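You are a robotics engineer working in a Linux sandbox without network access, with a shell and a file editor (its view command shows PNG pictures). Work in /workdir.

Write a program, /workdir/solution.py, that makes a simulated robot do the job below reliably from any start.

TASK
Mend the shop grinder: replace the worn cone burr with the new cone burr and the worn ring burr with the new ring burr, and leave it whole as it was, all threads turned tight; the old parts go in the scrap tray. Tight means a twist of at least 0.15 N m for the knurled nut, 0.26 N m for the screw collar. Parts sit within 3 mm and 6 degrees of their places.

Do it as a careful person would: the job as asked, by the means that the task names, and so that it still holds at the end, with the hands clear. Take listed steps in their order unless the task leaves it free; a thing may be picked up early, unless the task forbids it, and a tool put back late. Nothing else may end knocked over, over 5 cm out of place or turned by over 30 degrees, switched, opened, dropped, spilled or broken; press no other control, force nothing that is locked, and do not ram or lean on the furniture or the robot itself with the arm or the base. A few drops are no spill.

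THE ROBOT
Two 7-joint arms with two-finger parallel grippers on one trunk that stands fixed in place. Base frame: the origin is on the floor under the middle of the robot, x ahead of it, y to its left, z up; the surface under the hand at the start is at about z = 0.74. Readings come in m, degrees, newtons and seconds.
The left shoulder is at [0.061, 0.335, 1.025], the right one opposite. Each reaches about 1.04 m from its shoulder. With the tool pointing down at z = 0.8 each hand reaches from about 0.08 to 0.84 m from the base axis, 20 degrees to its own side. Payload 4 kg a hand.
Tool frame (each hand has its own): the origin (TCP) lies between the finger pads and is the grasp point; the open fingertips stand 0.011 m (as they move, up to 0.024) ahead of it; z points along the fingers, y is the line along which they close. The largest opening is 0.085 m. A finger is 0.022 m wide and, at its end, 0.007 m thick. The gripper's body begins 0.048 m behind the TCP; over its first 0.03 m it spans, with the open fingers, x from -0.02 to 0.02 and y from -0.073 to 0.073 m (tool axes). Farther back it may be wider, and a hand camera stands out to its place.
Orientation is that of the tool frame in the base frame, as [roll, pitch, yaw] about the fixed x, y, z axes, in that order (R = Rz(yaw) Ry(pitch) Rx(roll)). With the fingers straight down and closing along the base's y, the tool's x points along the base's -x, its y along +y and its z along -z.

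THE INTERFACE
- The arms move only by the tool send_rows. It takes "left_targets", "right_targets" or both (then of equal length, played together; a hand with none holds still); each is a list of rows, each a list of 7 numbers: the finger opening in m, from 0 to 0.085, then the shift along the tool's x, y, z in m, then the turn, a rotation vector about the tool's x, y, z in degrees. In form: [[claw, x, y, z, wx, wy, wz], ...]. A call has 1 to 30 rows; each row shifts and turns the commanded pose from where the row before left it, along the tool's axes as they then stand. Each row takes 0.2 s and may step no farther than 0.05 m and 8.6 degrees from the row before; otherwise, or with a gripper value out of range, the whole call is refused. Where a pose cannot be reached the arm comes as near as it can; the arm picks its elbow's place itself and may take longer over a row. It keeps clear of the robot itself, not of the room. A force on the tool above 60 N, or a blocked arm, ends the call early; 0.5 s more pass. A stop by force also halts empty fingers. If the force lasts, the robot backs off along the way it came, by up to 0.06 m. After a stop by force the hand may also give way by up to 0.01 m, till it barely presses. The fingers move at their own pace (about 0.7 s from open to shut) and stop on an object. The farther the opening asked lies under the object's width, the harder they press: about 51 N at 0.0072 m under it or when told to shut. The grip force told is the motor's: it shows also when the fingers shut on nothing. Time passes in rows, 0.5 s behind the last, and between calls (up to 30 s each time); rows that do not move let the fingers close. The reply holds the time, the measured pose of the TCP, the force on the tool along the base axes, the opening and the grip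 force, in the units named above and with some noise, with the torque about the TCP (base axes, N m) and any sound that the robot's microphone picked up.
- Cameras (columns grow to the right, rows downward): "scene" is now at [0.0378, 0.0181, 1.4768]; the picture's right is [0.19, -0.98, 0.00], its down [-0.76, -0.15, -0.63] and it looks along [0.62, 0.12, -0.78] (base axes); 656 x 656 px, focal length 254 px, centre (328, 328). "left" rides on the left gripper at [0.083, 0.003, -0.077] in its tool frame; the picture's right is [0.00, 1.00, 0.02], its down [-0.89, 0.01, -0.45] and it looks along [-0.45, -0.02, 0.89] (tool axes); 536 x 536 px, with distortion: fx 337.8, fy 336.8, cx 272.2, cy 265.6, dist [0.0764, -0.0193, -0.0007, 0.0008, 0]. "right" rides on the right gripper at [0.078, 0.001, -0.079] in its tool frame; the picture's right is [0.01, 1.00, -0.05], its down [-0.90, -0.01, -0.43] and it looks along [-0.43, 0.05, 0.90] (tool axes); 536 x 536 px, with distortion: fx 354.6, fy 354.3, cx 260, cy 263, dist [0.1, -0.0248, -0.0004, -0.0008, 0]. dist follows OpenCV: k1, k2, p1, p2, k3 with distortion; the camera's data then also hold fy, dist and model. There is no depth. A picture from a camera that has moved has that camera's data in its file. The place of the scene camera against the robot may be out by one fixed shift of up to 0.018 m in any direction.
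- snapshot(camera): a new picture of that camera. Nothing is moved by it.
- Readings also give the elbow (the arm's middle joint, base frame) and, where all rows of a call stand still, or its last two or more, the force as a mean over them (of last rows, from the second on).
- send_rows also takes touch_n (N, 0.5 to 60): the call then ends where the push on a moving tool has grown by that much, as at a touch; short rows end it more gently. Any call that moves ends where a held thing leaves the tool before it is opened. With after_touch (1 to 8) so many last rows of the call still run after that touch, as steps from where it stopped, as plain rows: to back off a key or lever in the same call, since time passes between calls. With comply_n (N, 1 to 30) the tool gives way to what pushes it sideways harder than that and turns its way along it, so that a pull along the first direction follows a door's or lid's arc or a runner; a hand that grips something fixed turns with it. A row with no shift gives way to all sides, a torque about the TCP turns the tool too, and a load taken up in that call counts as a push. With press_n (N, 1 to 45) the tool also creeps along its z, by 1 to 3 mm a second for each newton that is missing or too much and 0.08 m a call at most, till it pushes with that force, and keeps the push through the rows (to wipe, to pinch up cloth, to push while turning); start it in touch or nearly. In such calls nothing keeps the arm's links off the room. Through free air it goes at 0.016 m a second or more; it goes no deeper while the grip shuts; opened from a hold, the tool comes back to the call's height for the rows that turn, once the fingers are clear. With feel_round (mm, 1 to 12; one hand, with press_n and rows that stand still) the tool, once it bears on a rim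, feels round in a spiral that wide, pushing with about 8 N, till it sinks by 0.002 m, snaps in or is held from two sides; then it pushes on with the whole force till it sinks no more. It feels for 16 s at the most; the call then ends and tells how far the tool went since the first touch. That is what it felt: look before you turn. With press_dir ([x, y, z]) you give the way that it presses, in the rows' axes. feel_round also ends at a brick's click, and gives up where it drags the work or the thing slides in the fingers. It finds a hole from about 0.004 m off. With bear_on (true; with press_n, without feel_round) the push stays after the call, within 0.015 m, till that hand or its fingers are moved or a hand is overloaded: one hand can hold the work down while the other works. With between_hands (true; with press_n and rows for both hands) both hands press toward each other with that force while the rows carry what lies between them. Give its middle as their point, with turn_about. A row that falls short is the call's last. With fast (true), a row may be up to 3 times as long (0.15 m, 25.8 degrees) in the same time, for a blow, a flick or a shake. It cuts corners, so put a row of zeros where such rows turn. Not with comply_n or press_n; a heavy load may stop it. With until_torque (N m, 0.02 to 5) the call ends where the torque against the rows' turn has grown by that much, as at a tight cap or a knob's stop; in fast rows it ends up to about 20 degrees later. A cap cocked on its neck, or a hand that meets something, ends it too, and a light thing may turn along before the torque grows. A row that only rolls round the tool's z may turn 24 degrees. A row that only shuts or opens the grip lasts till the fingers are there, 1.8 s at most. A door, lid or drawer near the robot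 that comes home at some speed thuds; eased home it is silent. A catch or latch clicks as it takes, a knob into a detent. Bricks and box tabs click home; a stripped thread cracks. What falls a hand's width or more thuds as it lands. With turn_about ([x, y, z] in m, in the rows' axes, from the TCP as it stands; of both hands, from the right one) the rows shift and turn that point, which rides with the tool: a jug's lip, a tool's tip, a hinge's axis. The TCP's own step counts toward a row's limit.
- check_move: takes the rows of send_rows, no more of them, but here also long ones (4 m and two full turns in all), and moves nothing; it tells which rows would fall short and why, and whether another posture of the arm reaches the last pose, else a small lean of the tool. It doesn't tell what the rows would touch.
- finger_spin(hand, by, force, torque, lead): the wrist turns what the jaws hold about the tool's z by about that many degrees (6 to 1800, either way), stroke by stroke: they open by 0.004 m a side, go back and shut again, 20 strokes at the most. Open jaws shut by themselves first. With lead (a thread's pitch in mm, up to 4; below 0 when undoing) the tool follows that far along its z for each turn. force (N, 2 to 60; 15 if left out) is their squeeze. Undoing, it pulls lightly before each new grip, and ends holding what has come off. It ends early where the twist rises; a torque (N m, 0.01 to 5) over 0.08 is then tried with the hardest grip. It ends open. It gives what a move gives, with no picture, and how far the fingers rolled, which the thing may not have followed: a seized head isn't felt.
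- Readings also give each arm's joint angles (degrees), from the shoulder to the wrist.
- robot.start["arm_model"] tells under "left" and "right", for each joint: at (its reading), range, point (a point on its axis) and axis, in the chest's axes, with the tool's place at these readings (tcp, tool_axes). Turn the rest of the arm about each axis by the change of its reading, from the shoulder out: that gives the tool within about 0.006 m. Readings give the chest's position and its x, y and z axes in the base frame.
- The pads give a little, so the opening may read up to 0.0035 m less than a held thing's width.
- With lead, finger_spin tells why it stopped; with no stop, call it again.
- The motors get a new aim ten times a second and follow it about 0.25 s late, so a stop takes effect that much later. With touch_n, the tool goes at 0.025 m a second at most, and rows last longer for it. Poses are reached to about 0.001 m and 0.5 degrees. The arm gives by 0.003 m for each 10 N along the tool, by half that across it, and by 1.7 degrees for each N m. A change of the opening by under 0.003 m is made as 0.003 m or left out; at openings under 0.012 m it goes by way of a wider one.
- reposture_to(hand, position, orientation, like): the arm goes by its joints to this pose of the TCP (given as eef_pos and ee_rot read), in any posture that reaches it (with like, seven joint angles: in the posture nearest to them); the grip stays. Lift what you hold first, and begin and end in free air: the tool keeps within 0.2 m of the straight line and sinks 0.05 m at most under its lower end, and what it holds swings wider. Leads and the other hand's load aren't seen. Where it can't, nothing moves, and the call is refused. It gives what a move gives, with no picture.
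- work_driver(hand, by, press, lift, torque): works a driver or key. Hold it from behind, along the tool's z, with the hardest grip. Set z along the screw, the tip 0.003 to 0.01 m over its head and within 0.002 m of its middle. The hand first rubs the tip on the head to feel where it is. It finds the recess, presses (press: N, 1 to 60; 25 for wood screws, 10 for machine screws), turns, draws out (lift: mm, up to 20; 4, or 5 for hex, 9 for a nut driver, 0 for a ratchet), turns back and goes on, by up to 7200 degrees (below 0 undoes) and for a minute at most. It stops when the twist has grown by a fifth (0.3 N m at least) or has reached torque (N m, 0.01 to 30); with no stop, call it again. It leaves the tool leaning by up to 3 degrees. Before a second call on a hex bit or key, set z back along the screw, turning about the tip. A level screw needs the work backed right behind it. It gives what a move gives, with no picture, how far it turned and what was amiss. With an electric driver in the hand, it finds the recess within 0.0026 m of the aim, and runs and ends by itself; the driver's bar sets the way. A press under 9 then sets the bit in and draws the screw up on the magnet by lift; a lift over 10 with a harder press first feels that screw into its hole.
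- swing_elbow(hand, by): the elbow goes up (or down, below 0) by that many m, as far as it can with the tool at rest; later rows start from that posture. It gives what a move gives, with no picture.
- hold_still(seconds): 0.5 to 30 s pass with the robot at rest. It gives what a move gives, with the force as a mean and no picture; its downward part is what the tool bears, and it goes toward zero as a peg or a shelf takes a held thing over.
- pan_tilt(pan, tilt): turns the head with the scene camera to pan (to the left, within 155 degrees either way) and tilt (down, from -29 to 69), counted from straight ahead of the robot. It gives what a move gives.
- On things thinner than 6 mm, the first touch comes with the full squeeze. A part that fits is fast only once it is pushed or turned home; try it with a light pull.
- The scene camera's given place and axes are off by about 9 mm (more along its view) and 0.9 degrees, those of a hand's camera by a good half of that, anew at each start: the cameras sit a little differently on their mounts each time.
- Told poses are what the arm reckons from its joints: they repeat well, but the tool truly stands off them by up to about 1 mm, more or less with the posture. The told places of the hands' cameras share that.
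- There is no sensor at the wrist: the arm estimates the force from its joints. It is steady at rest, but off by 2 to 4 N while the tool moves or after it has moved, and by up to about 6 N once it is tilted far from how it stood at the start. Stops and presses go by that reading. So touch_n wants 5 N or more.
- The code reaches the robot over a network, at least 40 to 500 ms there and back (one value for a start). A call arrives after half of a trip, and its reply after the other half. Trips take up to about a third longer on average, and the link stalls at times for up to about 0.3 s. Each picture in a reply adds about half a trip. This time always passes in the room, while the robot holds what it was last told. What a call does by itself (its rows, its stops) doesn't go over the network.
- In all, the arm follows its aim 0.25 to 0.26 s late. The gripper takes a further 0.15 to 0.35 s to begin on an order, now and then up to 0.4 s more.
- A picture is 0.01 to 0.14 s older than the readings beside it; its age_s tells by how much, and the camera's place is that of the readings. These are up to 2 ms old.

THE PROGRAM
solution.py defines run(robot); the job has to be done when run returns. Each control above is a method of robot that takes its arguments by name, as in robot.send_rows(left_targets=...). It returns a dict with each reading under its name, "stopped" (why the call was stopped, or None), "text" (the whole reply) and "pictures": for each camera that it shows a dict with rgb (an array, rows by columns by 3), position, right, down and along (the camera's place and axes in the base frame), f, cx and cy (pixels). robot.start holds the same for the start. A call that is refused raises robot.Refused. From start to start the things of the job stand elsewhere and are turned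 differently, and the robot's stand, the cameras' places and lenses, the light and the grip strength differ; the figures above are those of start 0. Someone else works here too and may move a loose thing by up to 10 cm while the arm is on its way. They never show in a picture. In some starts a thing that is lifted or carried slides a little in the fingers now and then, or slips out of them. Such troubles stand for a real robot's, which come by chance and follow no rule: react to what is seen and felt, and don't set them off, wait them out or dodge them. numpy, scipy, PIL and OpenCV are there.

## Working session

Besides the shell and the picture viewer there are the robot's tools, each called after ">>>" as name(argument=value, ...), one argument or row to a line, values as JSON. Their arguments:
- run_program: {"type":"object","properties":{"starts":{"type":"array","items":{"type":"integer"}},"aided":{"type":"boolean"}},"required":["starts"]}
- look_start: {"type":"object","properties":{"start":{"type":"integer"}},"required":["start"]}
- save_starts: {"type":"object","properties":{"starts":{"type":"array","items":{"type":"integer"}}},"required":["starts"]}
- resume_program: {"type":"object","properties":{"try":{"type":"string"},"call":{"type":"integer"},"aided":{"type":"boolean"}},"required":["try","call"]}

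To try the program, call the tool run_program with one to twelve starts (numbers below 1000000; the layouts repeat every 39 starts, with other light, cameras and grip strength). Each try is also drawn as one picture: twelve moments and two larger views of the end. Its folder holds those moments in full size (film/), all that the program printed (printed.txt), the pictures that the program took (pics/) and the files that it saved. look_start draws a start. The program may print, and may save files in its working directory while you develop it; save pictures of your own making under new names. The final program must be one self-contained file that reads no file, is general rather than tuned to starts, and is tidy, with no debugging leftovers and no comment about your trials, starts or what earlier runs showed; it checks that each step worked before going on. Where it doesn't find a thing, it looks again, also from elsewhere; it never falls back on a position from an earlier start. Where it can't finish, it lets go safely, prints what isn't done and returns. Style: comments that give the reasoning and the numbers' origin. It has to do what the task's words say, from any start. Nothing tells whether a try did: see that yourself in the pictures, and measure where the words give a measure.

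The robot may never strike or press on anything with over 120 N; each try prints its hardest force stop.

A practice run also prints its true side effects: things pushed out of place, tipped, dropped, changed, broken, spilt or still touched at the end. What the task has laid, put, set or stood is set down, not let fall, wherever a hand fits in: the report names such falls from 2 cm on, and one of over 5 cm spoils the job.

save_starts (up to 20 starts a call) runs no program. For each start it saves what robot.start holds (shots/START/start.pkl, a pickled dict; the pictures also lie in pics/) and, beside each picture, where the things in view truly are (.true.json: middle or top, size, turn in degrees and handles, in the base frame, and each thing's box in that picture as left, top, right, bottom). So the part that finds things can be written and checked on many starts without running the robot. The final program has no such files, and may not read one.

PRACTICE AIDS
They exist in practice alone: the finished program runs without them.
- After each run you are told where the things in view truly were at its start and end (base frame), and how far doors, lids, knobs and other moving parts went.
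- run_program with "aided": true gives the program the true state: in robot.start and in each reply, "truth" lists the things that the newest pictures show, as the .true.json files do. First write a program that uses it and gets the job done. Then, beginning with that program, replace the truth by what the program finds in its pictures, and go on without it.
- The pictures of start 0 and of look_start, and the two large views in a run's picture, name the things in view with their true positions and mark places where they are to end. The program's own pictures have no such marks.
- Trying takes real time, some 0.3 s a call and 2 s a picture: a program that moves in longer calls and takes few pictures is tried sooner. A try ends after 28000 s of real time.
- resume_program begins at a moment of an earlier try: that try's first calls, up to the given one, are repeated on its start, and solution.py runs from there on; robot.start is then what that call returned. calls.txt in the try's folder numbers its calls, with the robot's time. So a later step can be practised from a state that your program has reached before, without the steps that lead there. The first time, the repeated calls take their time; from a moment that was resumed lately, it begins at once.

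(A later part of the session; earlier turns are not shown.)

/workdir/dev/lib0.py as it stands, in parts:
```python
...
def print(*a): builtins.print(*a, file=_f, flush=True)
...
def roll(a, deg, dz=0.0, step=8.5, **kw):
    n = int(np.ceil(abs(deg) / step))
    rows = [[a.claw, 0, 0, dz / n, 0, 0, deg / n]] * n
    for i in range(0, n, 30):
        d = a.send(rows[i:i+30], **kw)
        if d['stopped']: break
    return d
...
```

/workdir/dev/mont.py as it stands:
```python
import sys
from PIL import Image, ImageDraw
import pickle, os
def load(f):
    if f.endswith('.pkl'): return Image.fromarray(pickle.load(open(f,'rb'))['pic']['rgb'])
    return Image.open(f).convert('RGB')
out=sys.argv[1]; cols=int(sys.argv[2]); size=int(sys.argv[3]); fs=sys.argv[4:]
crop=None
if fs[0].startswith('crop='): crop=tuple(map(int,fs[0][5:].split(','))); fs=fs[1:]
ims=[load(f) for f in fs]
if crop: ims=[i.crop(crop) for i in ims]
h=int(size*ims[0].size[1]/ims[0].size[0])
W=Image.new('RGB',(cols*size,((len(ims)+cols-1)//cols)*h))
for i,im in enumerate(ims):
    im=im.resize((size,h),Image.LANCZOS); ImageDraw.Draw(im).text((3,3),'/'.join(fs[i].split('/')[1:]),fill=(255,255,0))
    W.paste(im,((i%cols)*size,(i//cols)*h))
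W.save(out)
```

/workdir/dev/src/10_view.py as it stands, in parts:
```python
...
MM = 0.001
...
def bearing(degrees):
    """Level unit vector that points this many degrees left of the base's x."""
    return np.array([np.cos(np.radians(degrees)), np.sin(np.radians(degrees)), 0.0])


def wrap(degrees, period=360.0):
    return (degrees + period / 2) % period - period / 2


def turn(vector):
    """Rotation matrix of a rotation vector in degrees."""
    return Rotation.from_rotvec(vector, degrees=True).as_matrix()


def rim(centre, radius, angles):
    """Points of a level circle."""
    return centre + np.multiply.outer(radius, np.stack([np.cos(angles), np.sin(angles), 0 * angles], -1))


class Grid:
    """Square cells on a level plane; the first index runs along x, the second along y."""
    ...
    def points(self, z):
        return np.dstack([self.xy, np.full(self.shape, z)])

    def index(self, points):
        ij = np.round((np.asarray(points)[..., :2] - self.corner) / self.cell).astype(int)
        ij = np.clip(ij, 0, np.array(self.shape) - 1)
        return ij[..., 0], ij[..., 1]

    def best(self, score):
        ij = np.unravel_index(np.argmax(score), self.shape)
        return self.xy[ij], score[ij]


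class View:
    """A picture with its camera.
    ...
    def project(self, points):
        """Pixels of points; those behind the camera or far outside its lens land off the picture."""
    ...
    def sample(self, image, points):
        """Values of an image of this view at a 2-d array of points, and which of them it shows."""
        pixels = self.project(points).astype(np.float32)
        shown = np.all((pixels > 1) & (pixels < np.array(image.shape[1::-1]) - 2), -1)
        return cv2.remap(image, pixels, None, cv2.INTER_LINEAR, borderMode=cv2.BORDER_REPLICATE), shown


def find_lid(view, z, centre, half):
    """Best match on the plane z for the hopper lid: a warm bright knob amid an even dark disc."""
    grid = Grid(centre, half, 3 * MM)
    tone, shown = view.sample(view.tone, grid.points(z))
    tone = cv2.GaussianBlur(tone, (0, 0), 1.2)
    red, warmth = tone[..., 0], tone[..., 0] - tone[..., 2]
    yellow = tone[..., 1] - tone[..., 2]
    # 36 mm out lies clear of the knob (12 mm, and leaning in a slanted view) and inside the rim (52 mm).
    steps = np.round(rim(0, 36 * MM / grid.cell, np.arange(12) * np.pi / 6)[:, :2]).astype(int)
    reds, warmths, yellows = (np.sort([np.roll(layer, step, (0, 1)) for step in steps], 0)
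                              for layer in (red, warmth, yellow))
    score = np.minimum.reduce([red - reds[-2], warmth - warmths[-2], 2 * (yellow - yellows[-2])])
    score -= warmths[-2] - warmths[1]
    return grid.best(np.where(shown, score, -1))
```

```bash
cd /workdir && df -h . | tail -1 && python - <<'E'
s=open('dev/src/10_view.py').read()
s=s[:s.index('def find_lid')].rstrip()+'\n'
open('dev/src/10_view.py','w').write(s)
E
cat > dev/src/20_find.py <<'E'


def find_grinder(view, table, centre, half):
    """Where the grinder's colours stack up: a tan knob amid a dark disc, high over a green body."""
    grid = Grid(centre, half, 3 * MM)

    def layer(height, blur):
        tone, shown = view.sample(view.tone, grid.points(table + height))
        return *cv2.split(cv2.GaussianBlur(tone, (0, 0), blur)), shown

    def around(values):
        """Sorted values 38 mm out: clear of the knob and inside the lid's rim."""
        steps = np.round(rim(0, 38 * MM / grid.cell, np.arange(12) * np.pi / 6)[:, :2]).astype(int)
        return np.sort([np.roll(values, step, (0, 1)) for step in steps], 0)

    red, green, blue, shown = layer(270 * MM, 1.2)
    lid_red, lid_green, lid_blue, _ = layer(256 * MM, 1.2)
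    score = np.minimum.reduce([red - around(lid_red)[-3],
                               red - blue - around(lid_red - lid_blue)[-3],
                               2 * (green - blue - around(lid_green - lid_blue)[-3]),
                               3 * (red - green - around(lid_red - lid_green)[-3])])
    return grid.best(np.where(shown, score, -1))
E
cat > dev/t_lid.py <<'E'
import pickle,json,glob,time
for f in sorted(glob.glob('dev/src/[12]*.py')): exec(open(f).read())
def truth(s):
    th={}
    for c in ('scene','left','right'):
        for t in json.load(open(f'shots/{s}/pics/000_{c}.true.json'))['things']: th[t['name']]=t
    return th
o=[]
for s in sorted(int(p.split('/')[1]) for p in glob.glob('shots/*')):
    d=pickle.load(open(f'shots/{s}/start.pkl','rb')); T=truth(s)
    v=View(d['pictures']['scene']); c=0.65*bearing(d['head pan, tilt'][0])
    xy,sc=find_grinder(v,0.74,c,0.3)
    g=np.array(T['hopper lid']['centre'])
    px=v.project(g); v2=View(d['pictures']['scene']); v2.rgb=v2.rgb.copy(); cv2.circle(v2.rgb,tuple(px.astype(int).tolist()),18,(40,40,40),-1)
    o.append(f"{s}:{np.round((xy-g[:2])*1000).astype(int)} {sc:.2f}/{find_grinder(v2,0.74,c,0.3)[1]:.2f}")
print(' | '.join(o))
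E
python dev/t_lid.py
```

```text
/dev/vda        252G  1.7G   80G   3% /
0:[-4 -1] 0.56/0.10 | 1:[-28 -11] 0.61/0.10 | 2:[-23   0] 0.57/0.39 | 3:[11  6] 0.53/0.03 | 4:[10 -3] 0.47/0.07 | 5:[-13   2] 0.58/0.06 | 6:[-32  -7] 0.49/0.13 | 7:[-25 -20] 0.51/0.13 | 8:[ 2 -1] 0.58/0.04 | 9:[-2 -1] 0.58/0.13 | 10:[43 25] 0.56/0.09 | 11:[33 21] 0.52/0.15 | 12:[23 -3] 0.48/0.10 | 13:[-17  -6] 0.54/0.22 | 14:[26 30] 0.54/0.13 | 15:[ -3 -21] 0.59/0.22 | 16:[25 23] 0.52/0.09 | 17:[-18  -9] 0.55/0.11 | 18:[-11  12] 0.52/0.12 | 19:[11 -7] 0.47/0.09 | 20:[22  5] 0.47/0.42 | 21:[14 12] 0.54/0.12 | 22:[-16  -1] 0.50/0.06 | 23:[-8 16] 0.64/0.37 | 24:[32 17] 0.53/0.14 | 25:[-14   4] 0.57/0.35 | 26:[-11   2] 0.46/0.32 | 27:[7 2] 0.58/0.15 | 28:[22  0] 0.49/0.25 | 29:[25 38] 0.43/0.07 | 30:[ 8 -5] 0.51/0.02 | 31:[-15   3] 0.49/0.16 | 32:[16  3] 0.51/0.30 | 33:[14  3] 0.46/0.22 | 34:[ 3 -4] 0.58/0.14 | 35:[3 2] 0.60/0.08 | 36:[30 16] 0.47/0.10 | 37:[ -3 -34] 0.43/0.17 | 38:[ 5 -5] 0.52/0.10 | 39:[ -3 -13] 0.43/0.03 | 45:[-33  14] 0.54/0.40 | 64:[11 -1] 0.60/0.16 | 68:[34  1] 0.53/0.09 | 78:[-22  -2] 0.56/0.14 | 84:[-13   7] 0.55/0.34 | 103:[33 13] 0.48/0.19 | 107:[-4  4] 0.56/0.15
```

```bash
cd /workdir && python - <<'E'
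s=open('dev/src/20_find.py').read()
s=s.replace("""    score = np.minimum.reduce([red""","""    body_red, body_green, _, _ = layer(90 * MM, 2)
    score = np.minimum.reduce([2 * ndimage.maximum_filter(body_green - body_red, 21) - 2 * around(lid_green - lid_red)[6],
                               red""")
open('dev/src/20_find.py','w').write(s)
E
python dev/t_lid.py
```

```text
0:[-4 -1] 0.56/0.08 | 1:[-28 -11] 0.61/0.10 | 2:[-23   0] 0.57/0.13 | 3:[11  6] 0.53/0.01 | 4:[10 -3] 0.47/0.05 | 5:[-13   2] 0.58/0.06 | 6:[-32  -7] 0.49/0.09 | 7:[-25 -20] 0.51/0.13 | 8:[ 2 -1] 0.58/0.03 | 9:[-2 -1] 0.58/0.13 | 10:[43 22] 0.49/0.09 | 11:[33 21] 0.52/0.09 | 12:[23 -3] 0.48/0.10 | 13:[-17  -6] 0.54/0.22 | 14:[17 27] 0.54/0.13 | 15:[ -3 -21] 0.59/0.22 | 16:[25 23] 0.52/0.09 | 17:[-18  -9] 0.55/0.11 | 18:[-11  12] 0.52/0.12 | 19:[11 -7] 0.47/0.09 | 20:[22  5] 0.47/0.20 | 21:[14 12] 0.54/0.12 | 22:[-16  -1] 0.50/0.06 | 23:[-8 16] 0.64/0.25 | 24:[32 17] 0.53/0.03 | 25:[-14   4] 0.57/0.17 | 26:[-11   2] 0.46/0.21 | 27:[7 2] 0.58/0.15 | 28:[22  0] 0.49/0.25 | 29:[25 38] 0.43/0.07 | 30:[ 8 -5] 0.51/0.02 | 31:[-15   3] 0.49/0.16 | 32:[16  3] 0.51/0.14 | 33:[14  3] 0.46/0.06 | 34:[ 3 -4] 0.58/0.14 | 35:[3 2] 0.60/0.08 | 36:[30 16] 0.47/0.03 | 37:[ -3 -34] 0.43/0.17 | 38:[ 5 -5] 0.52/0.10 | 39:[ -3 -13] 0.43/0.03 | 45:[-33  14] 0.54/0.30 | 64:[11 -1] 0.60/0.16 | 68:[34  1] 0.53/0.09 | 78:[-22  -2] 0.56/0.14 | 84:[-13   7] 0.55/0.24 | 103:[33 13] 0.48/0.19 | 107:[-4  4] 0.56/0.15
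```

```bash
cd /workdir && cat > dev/src/40_arm.py <<'E'


# From the arm model: the wrist's middle lies 0.31 m behind the TCP and gets 0.735 m from the shoulder.
SHOULDER = np.array([0.061, 0.335, 1.025])
WRIST, REACH = 0.31, 0.72
OPEN = 85 * MM
# The last joint is at its stop when the hand camera points at the shoulder. `swing` is the hand's
# heading counted from there, to the left; it is kept this far inside one turn.
SWING_MIN, SWING_MAX = 30.0, 330.0
# Rows that turn faster than this make the arm throw its elbow out sideways.
TURN_STEP = 8.4


class Arm:
    """One arm. Its rows count from the commanded pose, so that is kept beside the measured one."""

    def __init__(self, robot, side):
        self.robot, self.side = robot, side
        self.shoulder = SHOULDER * [1, 1 if side == "left" else -1, 1]
        self.mount = np.zeros(6)
        self.claw = OPEN
        self.read(robot.start)
        self.adopt()
        self.swing = 180 - robot.start[side + "_joint angles"][6]
        camera = View(robot.start["pictures"][side])
        self.eye = (camera.place - self.place) @ self.axes
        self.gaze = camera.axes[:, 2] @ self.axes

    def read(self, reply):
        self.place = np.array(reply[self.side + "_eef_pos"], float)
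        self.axes = Rotation.from_euler("xyz", reply[self.side + "_ee_rot"], degrees=True).as_matrix()
        self.width = reply[self.side + "_gripper_width"]
        self.force = np.array(reply[self.side + "_contact_force"], float)
        self.torque = np.array(reply[self.side + "_wrist_torque"], float)
        return reply.get("stopped")

    def adopt(self):
        self.aim, self.aim_axes = self.place, self.axes

    def azimuth(self, place):
        return np.degrees(np.arctan2(place[1] - self.shoulder[1], place[0] - self.shoulder[0]))

    def least_lean(self, place):
        """How far the fingers must point outward for the wrist to stay within reach."""
        out = place - self.shoulder
        far = np.linalg.norm(out)
        sine = np.clip((far ** 2 + WRIST ** 2 - REACH ** 2) / (2 * WRIST * far), -1, 1)
        return max(0.0, np.degrees(np.arcsin(out[2] / far) + np.arcsin(sine)))

    def posture(self, place, swing, lean=0.0):
        lean = max(lean, self.least_lean(place))
        return turn(UP * self.azimuth(place)) @ turn([0, -lean, 0]) @ turn(UP * swing) @ np.diag([-1.0, 1, -1])

    def attitude(self):
        """Swing and lean of the commanded pose."""
        own = turn(-UP * self.azimuth(self.aim)) @ self.aim_axes @ np.diag([-1.0, 1, -1])
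        swing, _, lean = Rotation.from_matrix(own).as_euler("zxy", degrees=True)
        return self.swing + wrap(swing - self.swing), -lean

    def send(self, poses, **options):
        """Go through poses; returns why the robot stopped early, or None."""
        for first in range(0, len(poses), 30):
            begin, rows = self.aim, []
            for place, axes in poses[first:first + 30]:
                # The robot rounds each row; rounding here too keeps the error from adding up.
                shift = np.round((place - self.aim) @ self.aim_axes, 4)
                spin = np.round(Rotation.from_matrix(self.aim_axes.T @ axes).as_rotvec(degrees=True), 2)
                self.aim, self.aim_axes = self.aim + self.aim_axes @ shift, self.aim_axes @ turn(spin)
                rows.append([float(value) for value in (self.claw, *shift, *spin)])
            reply = self.robot.send_rows(**{self.side + "_targets": rows}, **options)
            stopped = self.read(reply)
            self.swing = 180 - reply[self.side + "_joint angles"][6]
            if stopped and "row's line" in stopped:
                line = (self.aim - begin) / np.linalg.norm(self.aim - begin)
                self.aim = begin + line * (line @ (self.place - begin))
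            elif stopped or "out of reach" in reply["text"]:
                self.adopt()
            if stopped:
                return stopped
        return None

    def path(self, place, swing=None, lean=0.0, step=40 * MM):
        """Poses on the straight way to a place; swing and lean change evenly along it."""
        swing_now, lean_now = self.attitude()
        swing = swing_now if swing is None else swing
        turned = abs(swing - swing_now + self.azimuth(place) - self.azimuth(self.aim))
        turned += abs(max(lean, self.least_lean(place)) - lean_now)
        count = int(max(np.linalg.norm(place - self.aim) / step, turned / TURN_STEP))
        while True:
            count += 1
            marks = np.linspace([*self.aim, swing_now, lean_now], [*place, swing, lean], count + 1)
            axes = Rotation.from_matrix([self.posture(m[:3], *m[3:]) for m in marks])
            # Whatever the pose now is off this family of postures fades out on the way.
            rest = (Rotation.from_matrix(self.aim_axes) * axes[0].inv()).as_rotvec()
            axes = Rotation.from_rotvec(np.linspace(rest, 0 * rest, count + 1)) * axes
            if np.degrees((axes[1:] * axes[:-1].inv()).magnitude().max()) <= TURN_STEP:
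                return list(zip(marks[1:, :3], axes[1:].as_matrix()))

    def move(self, place, swing=None, lean=0.0, step=40 * MM, **options):
        return self.send(self.path(place, swing, lean, step), **options)

    def jaws(self, opening):
        self.claw = float(np.clip(opening, 0, OPEN))
        self.send([(self.aim, self.aim_axes)])

    def viewpoint(self, target, distance, swing, lean=0.0):
        """Place of the TCP from which the camera looks straight at a target."""
        place = target + UP * distance
        for _ in range(6):
            place = (place + target - self.posture(place, swing, lean) @ (self.eye + distance * self.gaze)) / 2
        return place

    def look(self):
        reply = self.robot.snapshot(camera=self.side)
        return View(reply["pictures"][self.side], self.mount)
E
cat > dev/wrap.py <<'E'


# ---- development wrapper ----
import pickle as _pickle, builtins as _b, traceback as _tb, time as _time
_log = open('log.txt', 'w')
def dev(*a): _b.print(*a, file=_log, flush=True)
def print(*a): dev('PRINT', *a); _b.print(*a)
class _Proxy:
    def __init__(s, r):
        s.r = r; s.start = r.start; s.Refused = r.Refused; s.n = 0; s.last = {}; s.truth = {}
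        s.f = open('replies.pkl', 'wb'); s.keep('start', {}, r.start)
    def keep(s, name, kw, d):
        e = dict(d); e['pictures'] = {c: {k: v for k, v in p.items() if k != 'rgb'} for c, p in (d.get('pictures') or {}).items()}
        _pickle.dump((name, kw, e), s.f); s.f.flush()
        o = {k: v for k, v in kw.items() if 'targets' not in k}
        rows = kw.get('left_targets')
        if 'left_eef_pos' in d and name != 'snapshot':
            extra = [l for l in d['text'].split('\n') if l and not l.startswith(('left_', 'right_', 'chest', 'head', 'clock', 'left joints allow', 'right joints allow', 'stops so far')) and l != d.get('stopped')]
            dev(f"  {s.n} {name[:4]} n={len(rows) if rows else ''} c={round(rows[0][0]*1000,1) if rows else ''} {o or ''} t={d['clock']} p={d['left_eef_pos']} r={d['left_ee_rot']} w={d['left_gripper_width']} g={d['left_grip_force']} F={d['left_contact_force']} T={d['left_wrist_torque']} q3={d['left_joint angles'][2]} {(d.get('stopped') or '')[:70]} {extra or ''}".replace(', ', ' '))
        else: dev(f"  {s.n} {name} {o}")
        for t in d.get('truth') or []:
            s.truth[t['name']] = t
            line = f"{t['name']} {t.get('centre', t.get('top'))} yaw {t['yaw']} tilt {t.get('tilt')} {t.get('foot_top_z')}"
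            if s.last.get(t['name']) != line: dev('        =', line)
            s.last[t['name']] = line
    def __getattr__(s, name):
        def call(**kw):
            d = getattr(s.r, name)(**kw); s.n += 1; s.keep(name, kw, d); return d
        return call
_run = run
def run(robot):
    t = _time.time()
    try: _run(_Proxy(robot))
    except Exception: dev(_tb.format_exc()); raise
    finally: dev('real', _time.strftime('%H:%M:%S', _time.gmtime(t)), round(_time.time() - t), 'cpu', round(_time.process_time()))
E
cat > dev/c1.py <<'E'


def run(robot):
    right, arm = Arm(robot, "right"), Arm(robot, "left")
    right.move(np.array([0.35, -0.38, 1.18]), 310)
    v = View(robot.snapshot(camera="scene")["pictures"]["scene"])
    xy, sc = find_grinder(v, 0.74, 0.65 * bearing(robot.start["head pan, tilt"][0]), 0.3)
    dev('coarse', xy, sc)
    G = at(xy, 0.74); az = arm.azimuth(G); fw = bearing((az + 12) * 0.9); lf = np.cross(UP, fw)
    arm.move(arm.aim + [0.0, 0, 0], 180)
    for u, w, lean in [(-0.15, -0.2, 20), (0.0, -0.35, 15), (0.05, -0.15, 20), (0.05, 0.13, 25), (-0.15, 0.12, 20)]:
        arm.move(G + u * fw + w * lf + UP * 0.38, 180, lean); arm.look()
    G = at(robot.truth['hopper lid']['centre'], 0.997)
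    for swing, lean, dist in [(45, 0, 0.19), (135, 0, 0.19), (225, 0, 0.19), (315, 0, 0.19)]:
        arm.move(arm.viewpoint(G, dist, swing, lean), swing, lean); arm.look()
E
cat dev/src/[124]*.py dev/c1.py dev/wrap.py > solution.py; python -c "
exec(open('solution.py').read().split('# ---- dev')[0])
import pickle
class R: start=pickle.load(open('shots/2/start.pkl','rb'))
a=Arm(R,'left'); print(a.attitude(), a.eye,a.gaze, len(a.path(np.array([.7,0,1.1]),180,20)), a.least_lean(np.array([.7,0,1.1])))
a=Arm(R,'right'); print(a.attitude())
"; rm -f log.txt
```

```text
(np.float64(350.86237567895347), np.float64(-0.09873097238379139)) [ 0.08314159  0.0022     -0.08105501] [-0.43776856 -0.0372      0.89833732] 30 19.288352455936185
(np.float64(-45.24510052781483), np.float64(-0.07040752709405512))
```

>>> run_program(
  starts=[0,25,29,34],
  aided=true,
)

```text
start 0: the program crashed; ended at 4 s after 2 calls; force stops 0; side effects: none; picture: runs/016_start0/film.png
truly, at the start (base frame, m): new cone burr middle [0.427, -0.076, 0.752], turned 128.0 degrees; new ring burr middle [0.537, -0.068, 0.751], turned 138.0 degrees; bean hopper middle [0.6, 0.106, 0.939], turned -98.0 degrees; hopper lid middle [0.6, 0.106, 0.992], turned -98.0 degrees; screw collar middle [0.6, 0.106, 0.88], turned -98.0 degrees; scrap tray top [0.73, 0.3, 0.743], turned -81.0 degrees; outlet gate middle [0.414, -0.195, 0.782], turned -134.0 degrees; slotted block middle [0.414, -0.195, 0.751], turned -134.0 degrees; white bush middle [0.523, -0.228, 0.753], turned -120.0 degrees
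truly, at the end (base frame, m): new cone burr middle [0.427, -0.076, 0.752], turned 128.0 degrees; new ring burr middle [0.537, -0.068, 0.751], turned 138.0 degrees; bean hopper middle [0.6, 0.106, 0.939], turned -98.0 degrees; hopper lid middle [0.6, 0.106, 0.992], turned -98.0 degrees; screw collar middle [0.6, 0.106, 0.88], turned -98.0 degrees; scrap tray top [0.73, 0.3, 0.743], turned -81.0 degrees; outlet gate middle [0.414, -0.195, 0.782], turned -134.0 degrees; slotted block middle [0.414, -0.195, 0.751], turned -134.0 degrees; white bush middle [0.523, -0.228, 0.753], turned -120.0 degrees
Traceback (most recent call last):
  File "solution.py", line 304, in run
    try: _run(_Proxy(robot))
         ~~~~^^^^^^^^^^^^^^^
  File "solution.py", line 261, in run
    right.move(np.array([0.35, -0.38, 1.18]), 310)
    ~~~~~~~~~~^^^^^^^^^^^^^^^^^^^^^^^^^^^^^^^^^^^^
  File "solution.py", line 241, in move
    return self.send(self.path(place, swing, lean, step), **options)
           ~~~~~~~~~^^^^^^^^^^^^^^^^^^^^^^^^^^^^^^^^^^^^^^^^^^^^^^^^
  File "solution.py", line 211, in send
    reply = self.robot.send_rows(**{self.side + "_targets": rows}, **options)
  File "solution.py", line 299, in call
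    d = getattr(s.r, name)(**kw); s.n += 1; s.keep(name, kw, d); return d
Refused: row 1 steps farther than a row can; nothing moved

start 25: the program crashed; ended at 3 s after 2 calls; force stops 0; side effects: none; picture: runs/016_start25/film.png
truly, at the start (base frame, m): new cone burr middle [0.579, 0.094, 0.752], turned 180.0 degrees; new ring burr middle [0.828, -0.118, 0.751], turned 38.0 degrees; bean hopper middle [0.681, 0.229, 0.95], turned -89.0 degrees; hopper lid middle [0.681, 0.229, 1.006], turned -89.0 degrees; screw collar middle [0.681, 0.229, 0.888], turned -89.0 degrees; scrap tray top [0.756, 0.44, 0.743], turned -101.0 degrees; outlet gate middle [0.608, -0.121, 0.783], turned -96.0 degrees; slotted block middle [0.608, -0.121, 0.751], turned -96.0 degrees
truly, at the end (base frame, m): new cone burr middle [0.579, 0.094, 0.752], turned 180.0 degrees; new ring burr middle [0.828, -0.118, 0.751], turned 38.0 degrees; bean hopper middle [0.681, 0.229, 0.95], turned -89.0 degrees; hopper lid middle [0.681, 0.229, 1.006], turned -89.0 degrees; screw collar middle [0.681, 0.229, 0.888], turned -89.0 degrees; scrap tray top [0.756, 0.44, 0.743], turned -101.0 degrees; outlet gate middle [0.608, -0.121, 0.783], turned -96.0 degrees; slotted block middle [0.608, -0.121, 0.751], turned -96.0 degrees
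Traceback (most recent call last):
  File "solution.py", line 304, in run
    try: _run(_Proxy(robot))
         ~~~~^^^^^^^^^^^^^^^
  File "solution.py", line 261, in run
    right.move(np.array([0.35, -0.38, 1.18]), 310)
    ~~~~~~~~~~^^^^^^^^^^^^^^^^^^^^^^^^^^^^^^^^^^^^
  File "solution.py", line 241, in move
    return self.send(self.path(place, swing, lean, step), **options)
           ~~~~~~~~~^^^^^^^^^^^^^^^^^^^^^^^^^^^^^^^^^^^^^^^^^^^^^^^^
  File "solution.py", line 211, in send
    reply = self.robot.send_rows(**{self.side + "_targets": rows}, **options)
  File "solution.py", line 299, in call
    d = getattr(s.r, name)(**kw); s.n += 1; s.keep(name, kw, d); return d
Refused: row 1 steps farther than a row can; nothing moved

start 29: the program crashed; ended at 4 s after 2 calls; force stops 0; side effects: none; picture: runs/016_start29/film.png
truly, at the start (base frame, m): new cone burr middle [0.559, 0.233, 0.762], turned -161.0 degrees; new ring burr middle [0.614, 0.108, 0.761], turned -112.0 degrees; bean hopper middle [0.641, 0.354, 0.953], turned -78.0 degrees; hopper lid middle [0.641, 0.354, 1.006], turned -78.0 degrees; screw collar middle [0.641, 0.354, 0.892], turned -78.0 degrees; scrap tray top [0.692, 0.545, 0.754], turned -87.0 degrees; outlet gate middle [0.568, -0.017, 0.792], turned -61.0 degrees; slotted block middle [0.568, -0.017, 0.761], turned -61.0 degrees; thick bleach bottle middle [0.726, 0.197, 0.883], turned 128.0 degrees
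truly, at the end (base frame, m): new cone burr middle [0.559, 0.233, 0.762], turned -161.0 degrees; new ring burr middle [0.614, 0.108, 0.761], turned -112.0 degrees; bean hopper middle [0.641, 0.354, 0.953], turned -78.0 degrees; hopper lid middle [0.641, 0.354, 1.006], turned -78.0 degrees; screw collar middle [0.641, 0.354, 0.892], turned -78.0 degrees; scrap tray top [0.692, 0.545, 0.754], turned -87.0 degrees; outlet gate middle [0.568, -0.017, 0.792], turned -61.0 degrees; slotted block middle [0.568, -0.017, 0.761], turned -61.0 degrees
Traceback (most recent call last):
  File "solution.py", line 304, in run
    try: _run(_Proxy(robot))
         ~~~~^^^^^^^^^^^^^^^
  File "solution.py", line 261, in run
    right.move(np.array([0.35, -0.38, 1.18]), 310)
    ~~~~~~~~~~^^^^^^^^^^^^^^^^^^^^^^^^^^^^^^^^^^^^
  File "solution.py", line 241, in move
    return self.send(self.path(place, swing, lean, step), **options)
           ~~~~~~~~~^^^^^^^^^^^^^^^^^^^^^^^^^^^^^^^^^^^^^^^^^^^^^^^^
  File "solution.py", line 211, in send
    reply = self.robot.send_rows(**{self.side + "_targets": rows}, **options)
  File "solution.py", line 299, in call
    d = getattr(s.r, name)(**kw); s.n += 1; s.keep(name, kw, d); return d
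Refused: row 1 steps farther than a row can; nothing moved

start 34: the program crashed; ended at 4 s after 2 calls; force stops 0; side effects: none; picture: runs/016_start34/film.png
truly, at the start (base frame, m): new cone burr middle [0.537, 0.381, 0.749], turned -137.0 degrees; new ring burr middle [0.586, 0.437, 0.748], turned -156.0 degrees; bean hopper middle [0.45, 0.47, 0.945], turned -55.0 degrees; hopper lid middle [0.45, 0.47, 1.0], turned -55.0 degrees; screw collar middle [0.45, 0.47, 0.883], turned -55.0 degrees; scrap tray top [0.423, 0.7, 0.741], turned -48.0 degrees; outlet gate middle [0.547, 0.134, 0.781], turned 5.0 degrees; slotted block middle [0.547, 0.134, 0.749], turned 5.0 degrees
truly, at the end (base frame, m): new cone burr middle [0.537, 0.381, 0.749], turned -137.0 degrees; new ring burr middle [0.586, 0.437, 0.748], turned -156.0 degrees; bean hopper middle [0.45, 0.47, 0.945], turned -55.0 degrees; hopper lid middle [0.45, 0.47, 1.0], turned -55.0 degrees; screw collar middle [0.45, 0.47, 0.883], turned -55.0 degrees; scrap tray top [0.423, 0.7, 0.741], turned -48.0 degrees
Traceback (most recent call last):
  File "solution.py", line 304, in run
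    try: _run(_Proxy(robot))
         ~~~~^^^^^^^^^^^^^^^
  File "solution.py", line 261, in run
    right.move(np.array([0.35, -0.38, 1.18]), 310)
    ~~~~~~~~~~^^^^^^^^^^^^^^^^^^^^^^^^^^^^^^^^^^^^
  File "solution.py", line 241, in move
    return self.send(self.path(place, swing, lean, step), **options)
           ~~~~~~~~~^^^^^^^^^^^^^^^^^^^^^^^^^^^^^^^^^^^^^^^^^^^^^^^^
  File "solution.py", line 211, in send
    reply = self.robot.send_rows(**{self.side + "_targets": rows}, **options)
  File "solution.py", line 299, in call
    d = getattr(s.r, name)(**kw); s.n += 1; s.keep(name, kw, d); return d
Refused: row 1 steps farther than a row can; nothing moved
```

```bash
cd /workdir && python - <<'E'
s=open('dev/src/40_arm.py').read()
s=s.replace('''        self.shoulder = SHOULDER * [1, 1 if side == "left" else -1, 1]
''','''        self.mirror = 1 if side == "left" else -1
        self.shoulder = SHOULDER * [1, self.mirror, 1]
''')
s=s.replace('''        self.swing = 180 - robot.start[side + "_joint angles"][6]
''','')
s=s.replace('''            self.swing = 180 - reply[self.side + "_joint angles"][6]
''','')
s=s.replace('''        return reply.get("stopped")''','''        self.rough_swing = 180 - self.mirror * reply[self.side + "_joint angles"][6]
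        return reply.get("stopped")''')
s=s.replace("return self.swing + wrap(swing - self.swing), -lean","return self.rough_swing + wrap(swing - self.rough_swing), -lean")
open('dev/src/40_arm.py','w').write(s)
E
cat dev/src/[124]*.py dev/c1.py dev/wrap.py > solution.py; python -c "
exec(open('solution.py').read().split('# ---- dev')[0])
import pickle
class R: start=pickle.load(open('shots/0/start.pkl','rb'))
a=Arm(R,'right'); print(a.attitude(), len(a.path(np.array([0.35, -0.38, 1.18]), 310)))
"
```

```text
(np.float64(318.49530874663805), np.float64(-0.07489012974256624)) 9
```

>>> run_program(
  starts=[0,25,29,34],
  aided=true,
)

```text
start 0: the program ran to its end; ended at 36 s after 21 calls; force stops 0; side effects: none; picture: runs/017_start0/film.png
truly, at the start (base frame, m): new cone burr middle [0.427, -0.076, 0.752], turned 128.0 degrees; new ring burr middle [0.537, -0.068, 0.751], turned 138.0 degrees; bean hopper middle [0.6, 0.106, 0.939], turned -98.0 degrees; hopper lid middle [0.6, 0.106, 0.992], turned -98.0 degrees; screw collar middle [0.6, 0.106, 0.88], turned -98.0 degrees; scrap tray top [0.73, 0.3, 0.743], turned -81.0 degrees; outlet gate middle [0.414, -0.195, 0.782], turned -134.0 degrees; slotted block middle [0.414, -0.195, 0.751], turned -134.0 degrees; white bush middle [0.523, -0.228, 0.753], turned -120.0 degrees
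truly, at the end (base frame, m): new cone burr middle [0.427, -0.076, 0.752], turned 128.0 degrees; new ring burr middle [0.537, -0.068, 0.751], turned 138.0 degrees; bean hopper middle [0.6, 0.106, 0.939], turned -98.0 degrees; hopper lid middle [0.6, 0.106, 0.992], turned -98.0 degrees; screw collar middle [0.6, 0.106, 0.88], turned -98.0 degrees; scrap tray top [0.73, 0.3, 0.743], turned -81.0 degrees; leaflet middle [0.877, -0.03, 0.872], turned -93.0 degrees; scrap tray middle [0.73, 0.3, 0.754], turned -81.0 degrees; outlet gate middle [0.414, -0.195, 0.782], turned -134.0 degrees

start 25: the program ran to its end; ended at 36 s after 21 calls; force stops 0; side effects: none; picture: runs/017_start25/film.png
truly, at the start (base frame, m): new cone burr middle [0.579, 0.094, 0.752], turned 180.0 degrees; new ring burr middle [0.828, -0.118, 0.751], turned 38.0 degrees; bean hopper middle [0.681, 0.229, 0.95], turned -89.0 degrees; hopper lid middle [0.681, 0.229, 1.006], turned -89.0 degrees; screw collar middle [0.681, 0.229, 0.888], turned -89.0 degrees; scrap tray top [0.756, 0.44, 0.743], turned -101.0 degrees; outlet gate middle [0.608, -0.121, 0.783], turned -96.0 degrees; slotted block middle [0.608, -0.121, 0.751], turned -96.0 degrees
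truly, at the end (base frame, m): new cone burr middle [0.579, 0.094, 0.752], turned 180.0 degrees; new ring burr middle [0.828, -0.118, 0.751], turned 38.0 degrees; bean hopper middle [0.681, 0.229, 0.95], turned -89.0 degrees; hopper lid middle [0.681, 0.229, 1.006], turned -89.0 degrees; screw collar middle [0.681, 0.229, 0.888], turned -89.0 degrees; scrap tray top [0.756, 0.44, 0.743], turned -101.0 degrees; tumbler middle [0.708, 0.009, 0.785], turned -120.0 degrees; scrap tray middle [0.756, 0.44, 0.754], turned -101.0 degrees; leaflet middle [1.0, 0.147, 0.877], turned -101.0 degrees

start 29: the program ran to its end; ended at 40 s after 21 calls; force stops 0; side effects: none; picture: runs/017_start29/film.png
truly, at the start (base frame, m): new cone burr middle [0.559, 0.233, 0.762], turned -161.0 degrees; new ring burr middle [0.614, 0.108, 0.761], turned -112.0 degrees; bean hopper middle [0.641, 0.354, 0.953], turned -78.0 degrees; hopper lid middle [0.641, 0.354, 1.006], turned -78.0 degrees; screw collar middle [0.641, 0.354, 0.892], turned -78.0 degrees; scrap tray top [0.692, 0.545, 0.754], turned -87.0 degrees; outlet gate middle [0.568, -0.017, 0.792], turned -61.0 degrees; slotted block middle [0.568, -0.017, 0.761], turned -61.0 degrees
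truly, at the end (base frame, m): new cone burr middle [0.559, 0.233, 0.762], turned -161.0 degrees; new ring burr middle [0.614, 0.108, 0.761], turned -112.0 degrees; bean hopper middle [0.641, 0.354, 0.953], turned -78.0 degrees; hopper lid middle [0.641, 0.354, 1.006], turned -78.0 degrees; screw collar middle [0.641, 0.354, 0.892], turned -78.0 degrees; scrap tray top [0.692, 0.545, 0.754], turned -87.0 degrees; tumbler middle [0.756, 0.209, 0.796], turned -83.0 degrees; scrap tray middle [0.692, 0.545, 0.764], turned -87.0 degrees

start 34: the program ran to its end; ended at 39 s after 21 calls; force stops 0; side effects: none; picture: runs/017_start34/film.png
truly, at the start (base frame, m): new cone burr middle [0.537, 0.381, 0.749], turned -137.0 degrees; new ring burr middle [0.586, 0.437, 0.748], turned -156.0 degrees; bean hopper middle [0.45, 0.47, 0.945], turned -55.0 degrees; hopper lid middle [0.45, 0.47, 1.0], turned -55.0 degrees; screw collar middle [0.45, 0.47, 0.883], turned -55.0 degrees; scrap tray top [0.423, 0.7, 0.741], turned -48.0 degrees; outlet gate middle [0.547, 0.134, 0.781], turned 5.0 degrees; slotted block middle [0.547, 0.134, 0.749], turned 5.0 degrees
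truly, at the end (base frame, m): new cone burr middle [0.537, 0.381, 0.749], turned -137.0 degrees; new ring burr middle [0.586, 0.437, 0.748], turned -156.0 degrees; bean hopper middle [0.45, 0.47, 0.945], turned -55.0 degrees; hopper lid middle [0.45, 0.47, 1.0], turned -55.0 degrees; screw collar middle [0.45, 0.47, 0.883], turned -55.0 degrees; scrap tray top [0.423, 0.7, 0.741], turned -48.0 degrees; scrap tray middle [0.423, 0.7, 0.752], turned -48.0 degrees
```

```bash
cd /workdir; tail -qn1 runs/017*/log.txt; grep -v "  =" runs/017_start25/log.txt | cut -c1-200; python dev/mont.py pics/a.png 5 380 runs/017_start29/pics/0{0[1-9],[1-9]?}_left.png runs/017_start29/pics/002_scene.png runs/017_start25/pics/0{0[1-9],[1-9]?}_left.png
```

```text
real 11:03:05 26 cpu 0
real 11:03:16 27 cpu 1
real 11:03:16 28 cpu 1
real 11:03:17 28 cpu 1
  0 star n= c=  t=0.0 p=[0.3856 0.3832 1.1517] r=[180.0 0.0 -180.0] w=0.0852 g=0.1 F=[0.0 0.0 -0.1] T=[0.01 0.0 0.0] q3=101.7  
  1 send n= c=  t=3.6 p=[0.3854 0.3833 1.1517] r=[180.0 0.0 -180.0] w=0.0852 g=0.0 F=[0.1 0.0 0.0] T=[-0.05 0.06 0.15] q3=101.7  
  2 snapshot {'camera': 'scene'}
coarse [0.66702702 0.23295397] 0.5726173
  3 send n=21 c=85.0  t=8.6 p=[0.3854 0.3832 1.1514] r=[179.8 0.1 8.4] w=0.0852 g=0.0 F=[0.3 -0.1 0.4] T=[0.18 0.2 0.05] q3=69.5  
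  4 send n=10 c=85.0  t=11.4 p=[0.5242 0.0267 1.1199] r=[-179.9 -19.9 -33.7] w=0.0852 g=0.0 F=[0.1 0.7 0.0] T=[-0.13 0.25 0.1] q3=52.7  
  5 snapshot {'camera': 'left'}
  6 send n=6 c=85.0  t=13.7 p=[0.6796 -0.1166 1.1197] r=[179.8 -28.1 -35.8] w=0.0852 g=0.1 F=[0.8 0.1 -0.3] T=[-0.02 0.26 0.13] q3=42.7  
  7 snapshot {'camera': 'left'}
  8 send n=6 c=85.0  t=15.7 p=[0.7217 0.0841 1.12] r=[179.9 -20.1 -20.7] w=0.0852 g=0.0 F=[1.0 0.5 0.6] T=[-0.06 0.27 0.04] q3=45.3  
  9 snapshot {'camera': 'left'}
  10 send n=8 c=85.0  t=18.1 p=[0.7114 0.3644 1.1197] r=[179.7 -24.9 2.8] w=0.0852 g=0.1 F=[-1.1 -0.6 -0.6] T=[0.19 -0.04 0.09] q3=53.6  
  11 snapshot {'camera': 'left'}
  12 send n=6 c=85.0  t=20.1 p=[0.5116 0.3469 1.1197] r=[-179.9 -20.2 1.4] w=0.0852 g=0.0 F=[0.3 0.3 0.9] T=[0.01 0.28 0.05] q3=64.1  
  13 snapshot {'camera': 'left'}
  14 send n=20 c=85.0  t=24.8 p=[0.672 0.2205 1.0858] r=[-179.5 0.7 -145.7] w=0.0852 g=0.0 F=[-0.3 1.1 0.9] T=[-0.04 -0.06 0.12] q3=26.1  
  15 snapshot {'camera': 'left'}
  16 send n=12 c=85.0  t=28.0 p=[0.6845 0.2236 1.0873] r=[-177.9 -1.9 -55.2] w=0.0852 g=0.1 F=[1.1 0.8 -0.1] T=[0.03 0.33 0.02] q3=36.7  
  17 snapshot {'camera': 'left'}
  18 send n=11 c=85.0  t=31.8 p=[0.6826 0.2389 1.0865] r=[178.2 -1.7 36.2] w=0.0852 g=0.1 F=[0.4 -0.2 -0.1] T=[0.19 0.19 0.03] q3=47.1  
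  19 snapshot {'camera': 'left'}
  20 send n=11 c=85.0  t=35.5 p=[0.6702 0.2363 1.0859] r=[179.7 0.0 125.8] w=0.0852 g=0.1 F=[-0.4 0.5 -0.9] T=[0.11 0.15 0.09] q3=56.3  
  21 snapshot {'camera': 'left'}
real 11:03:16 27 cpu 1
```

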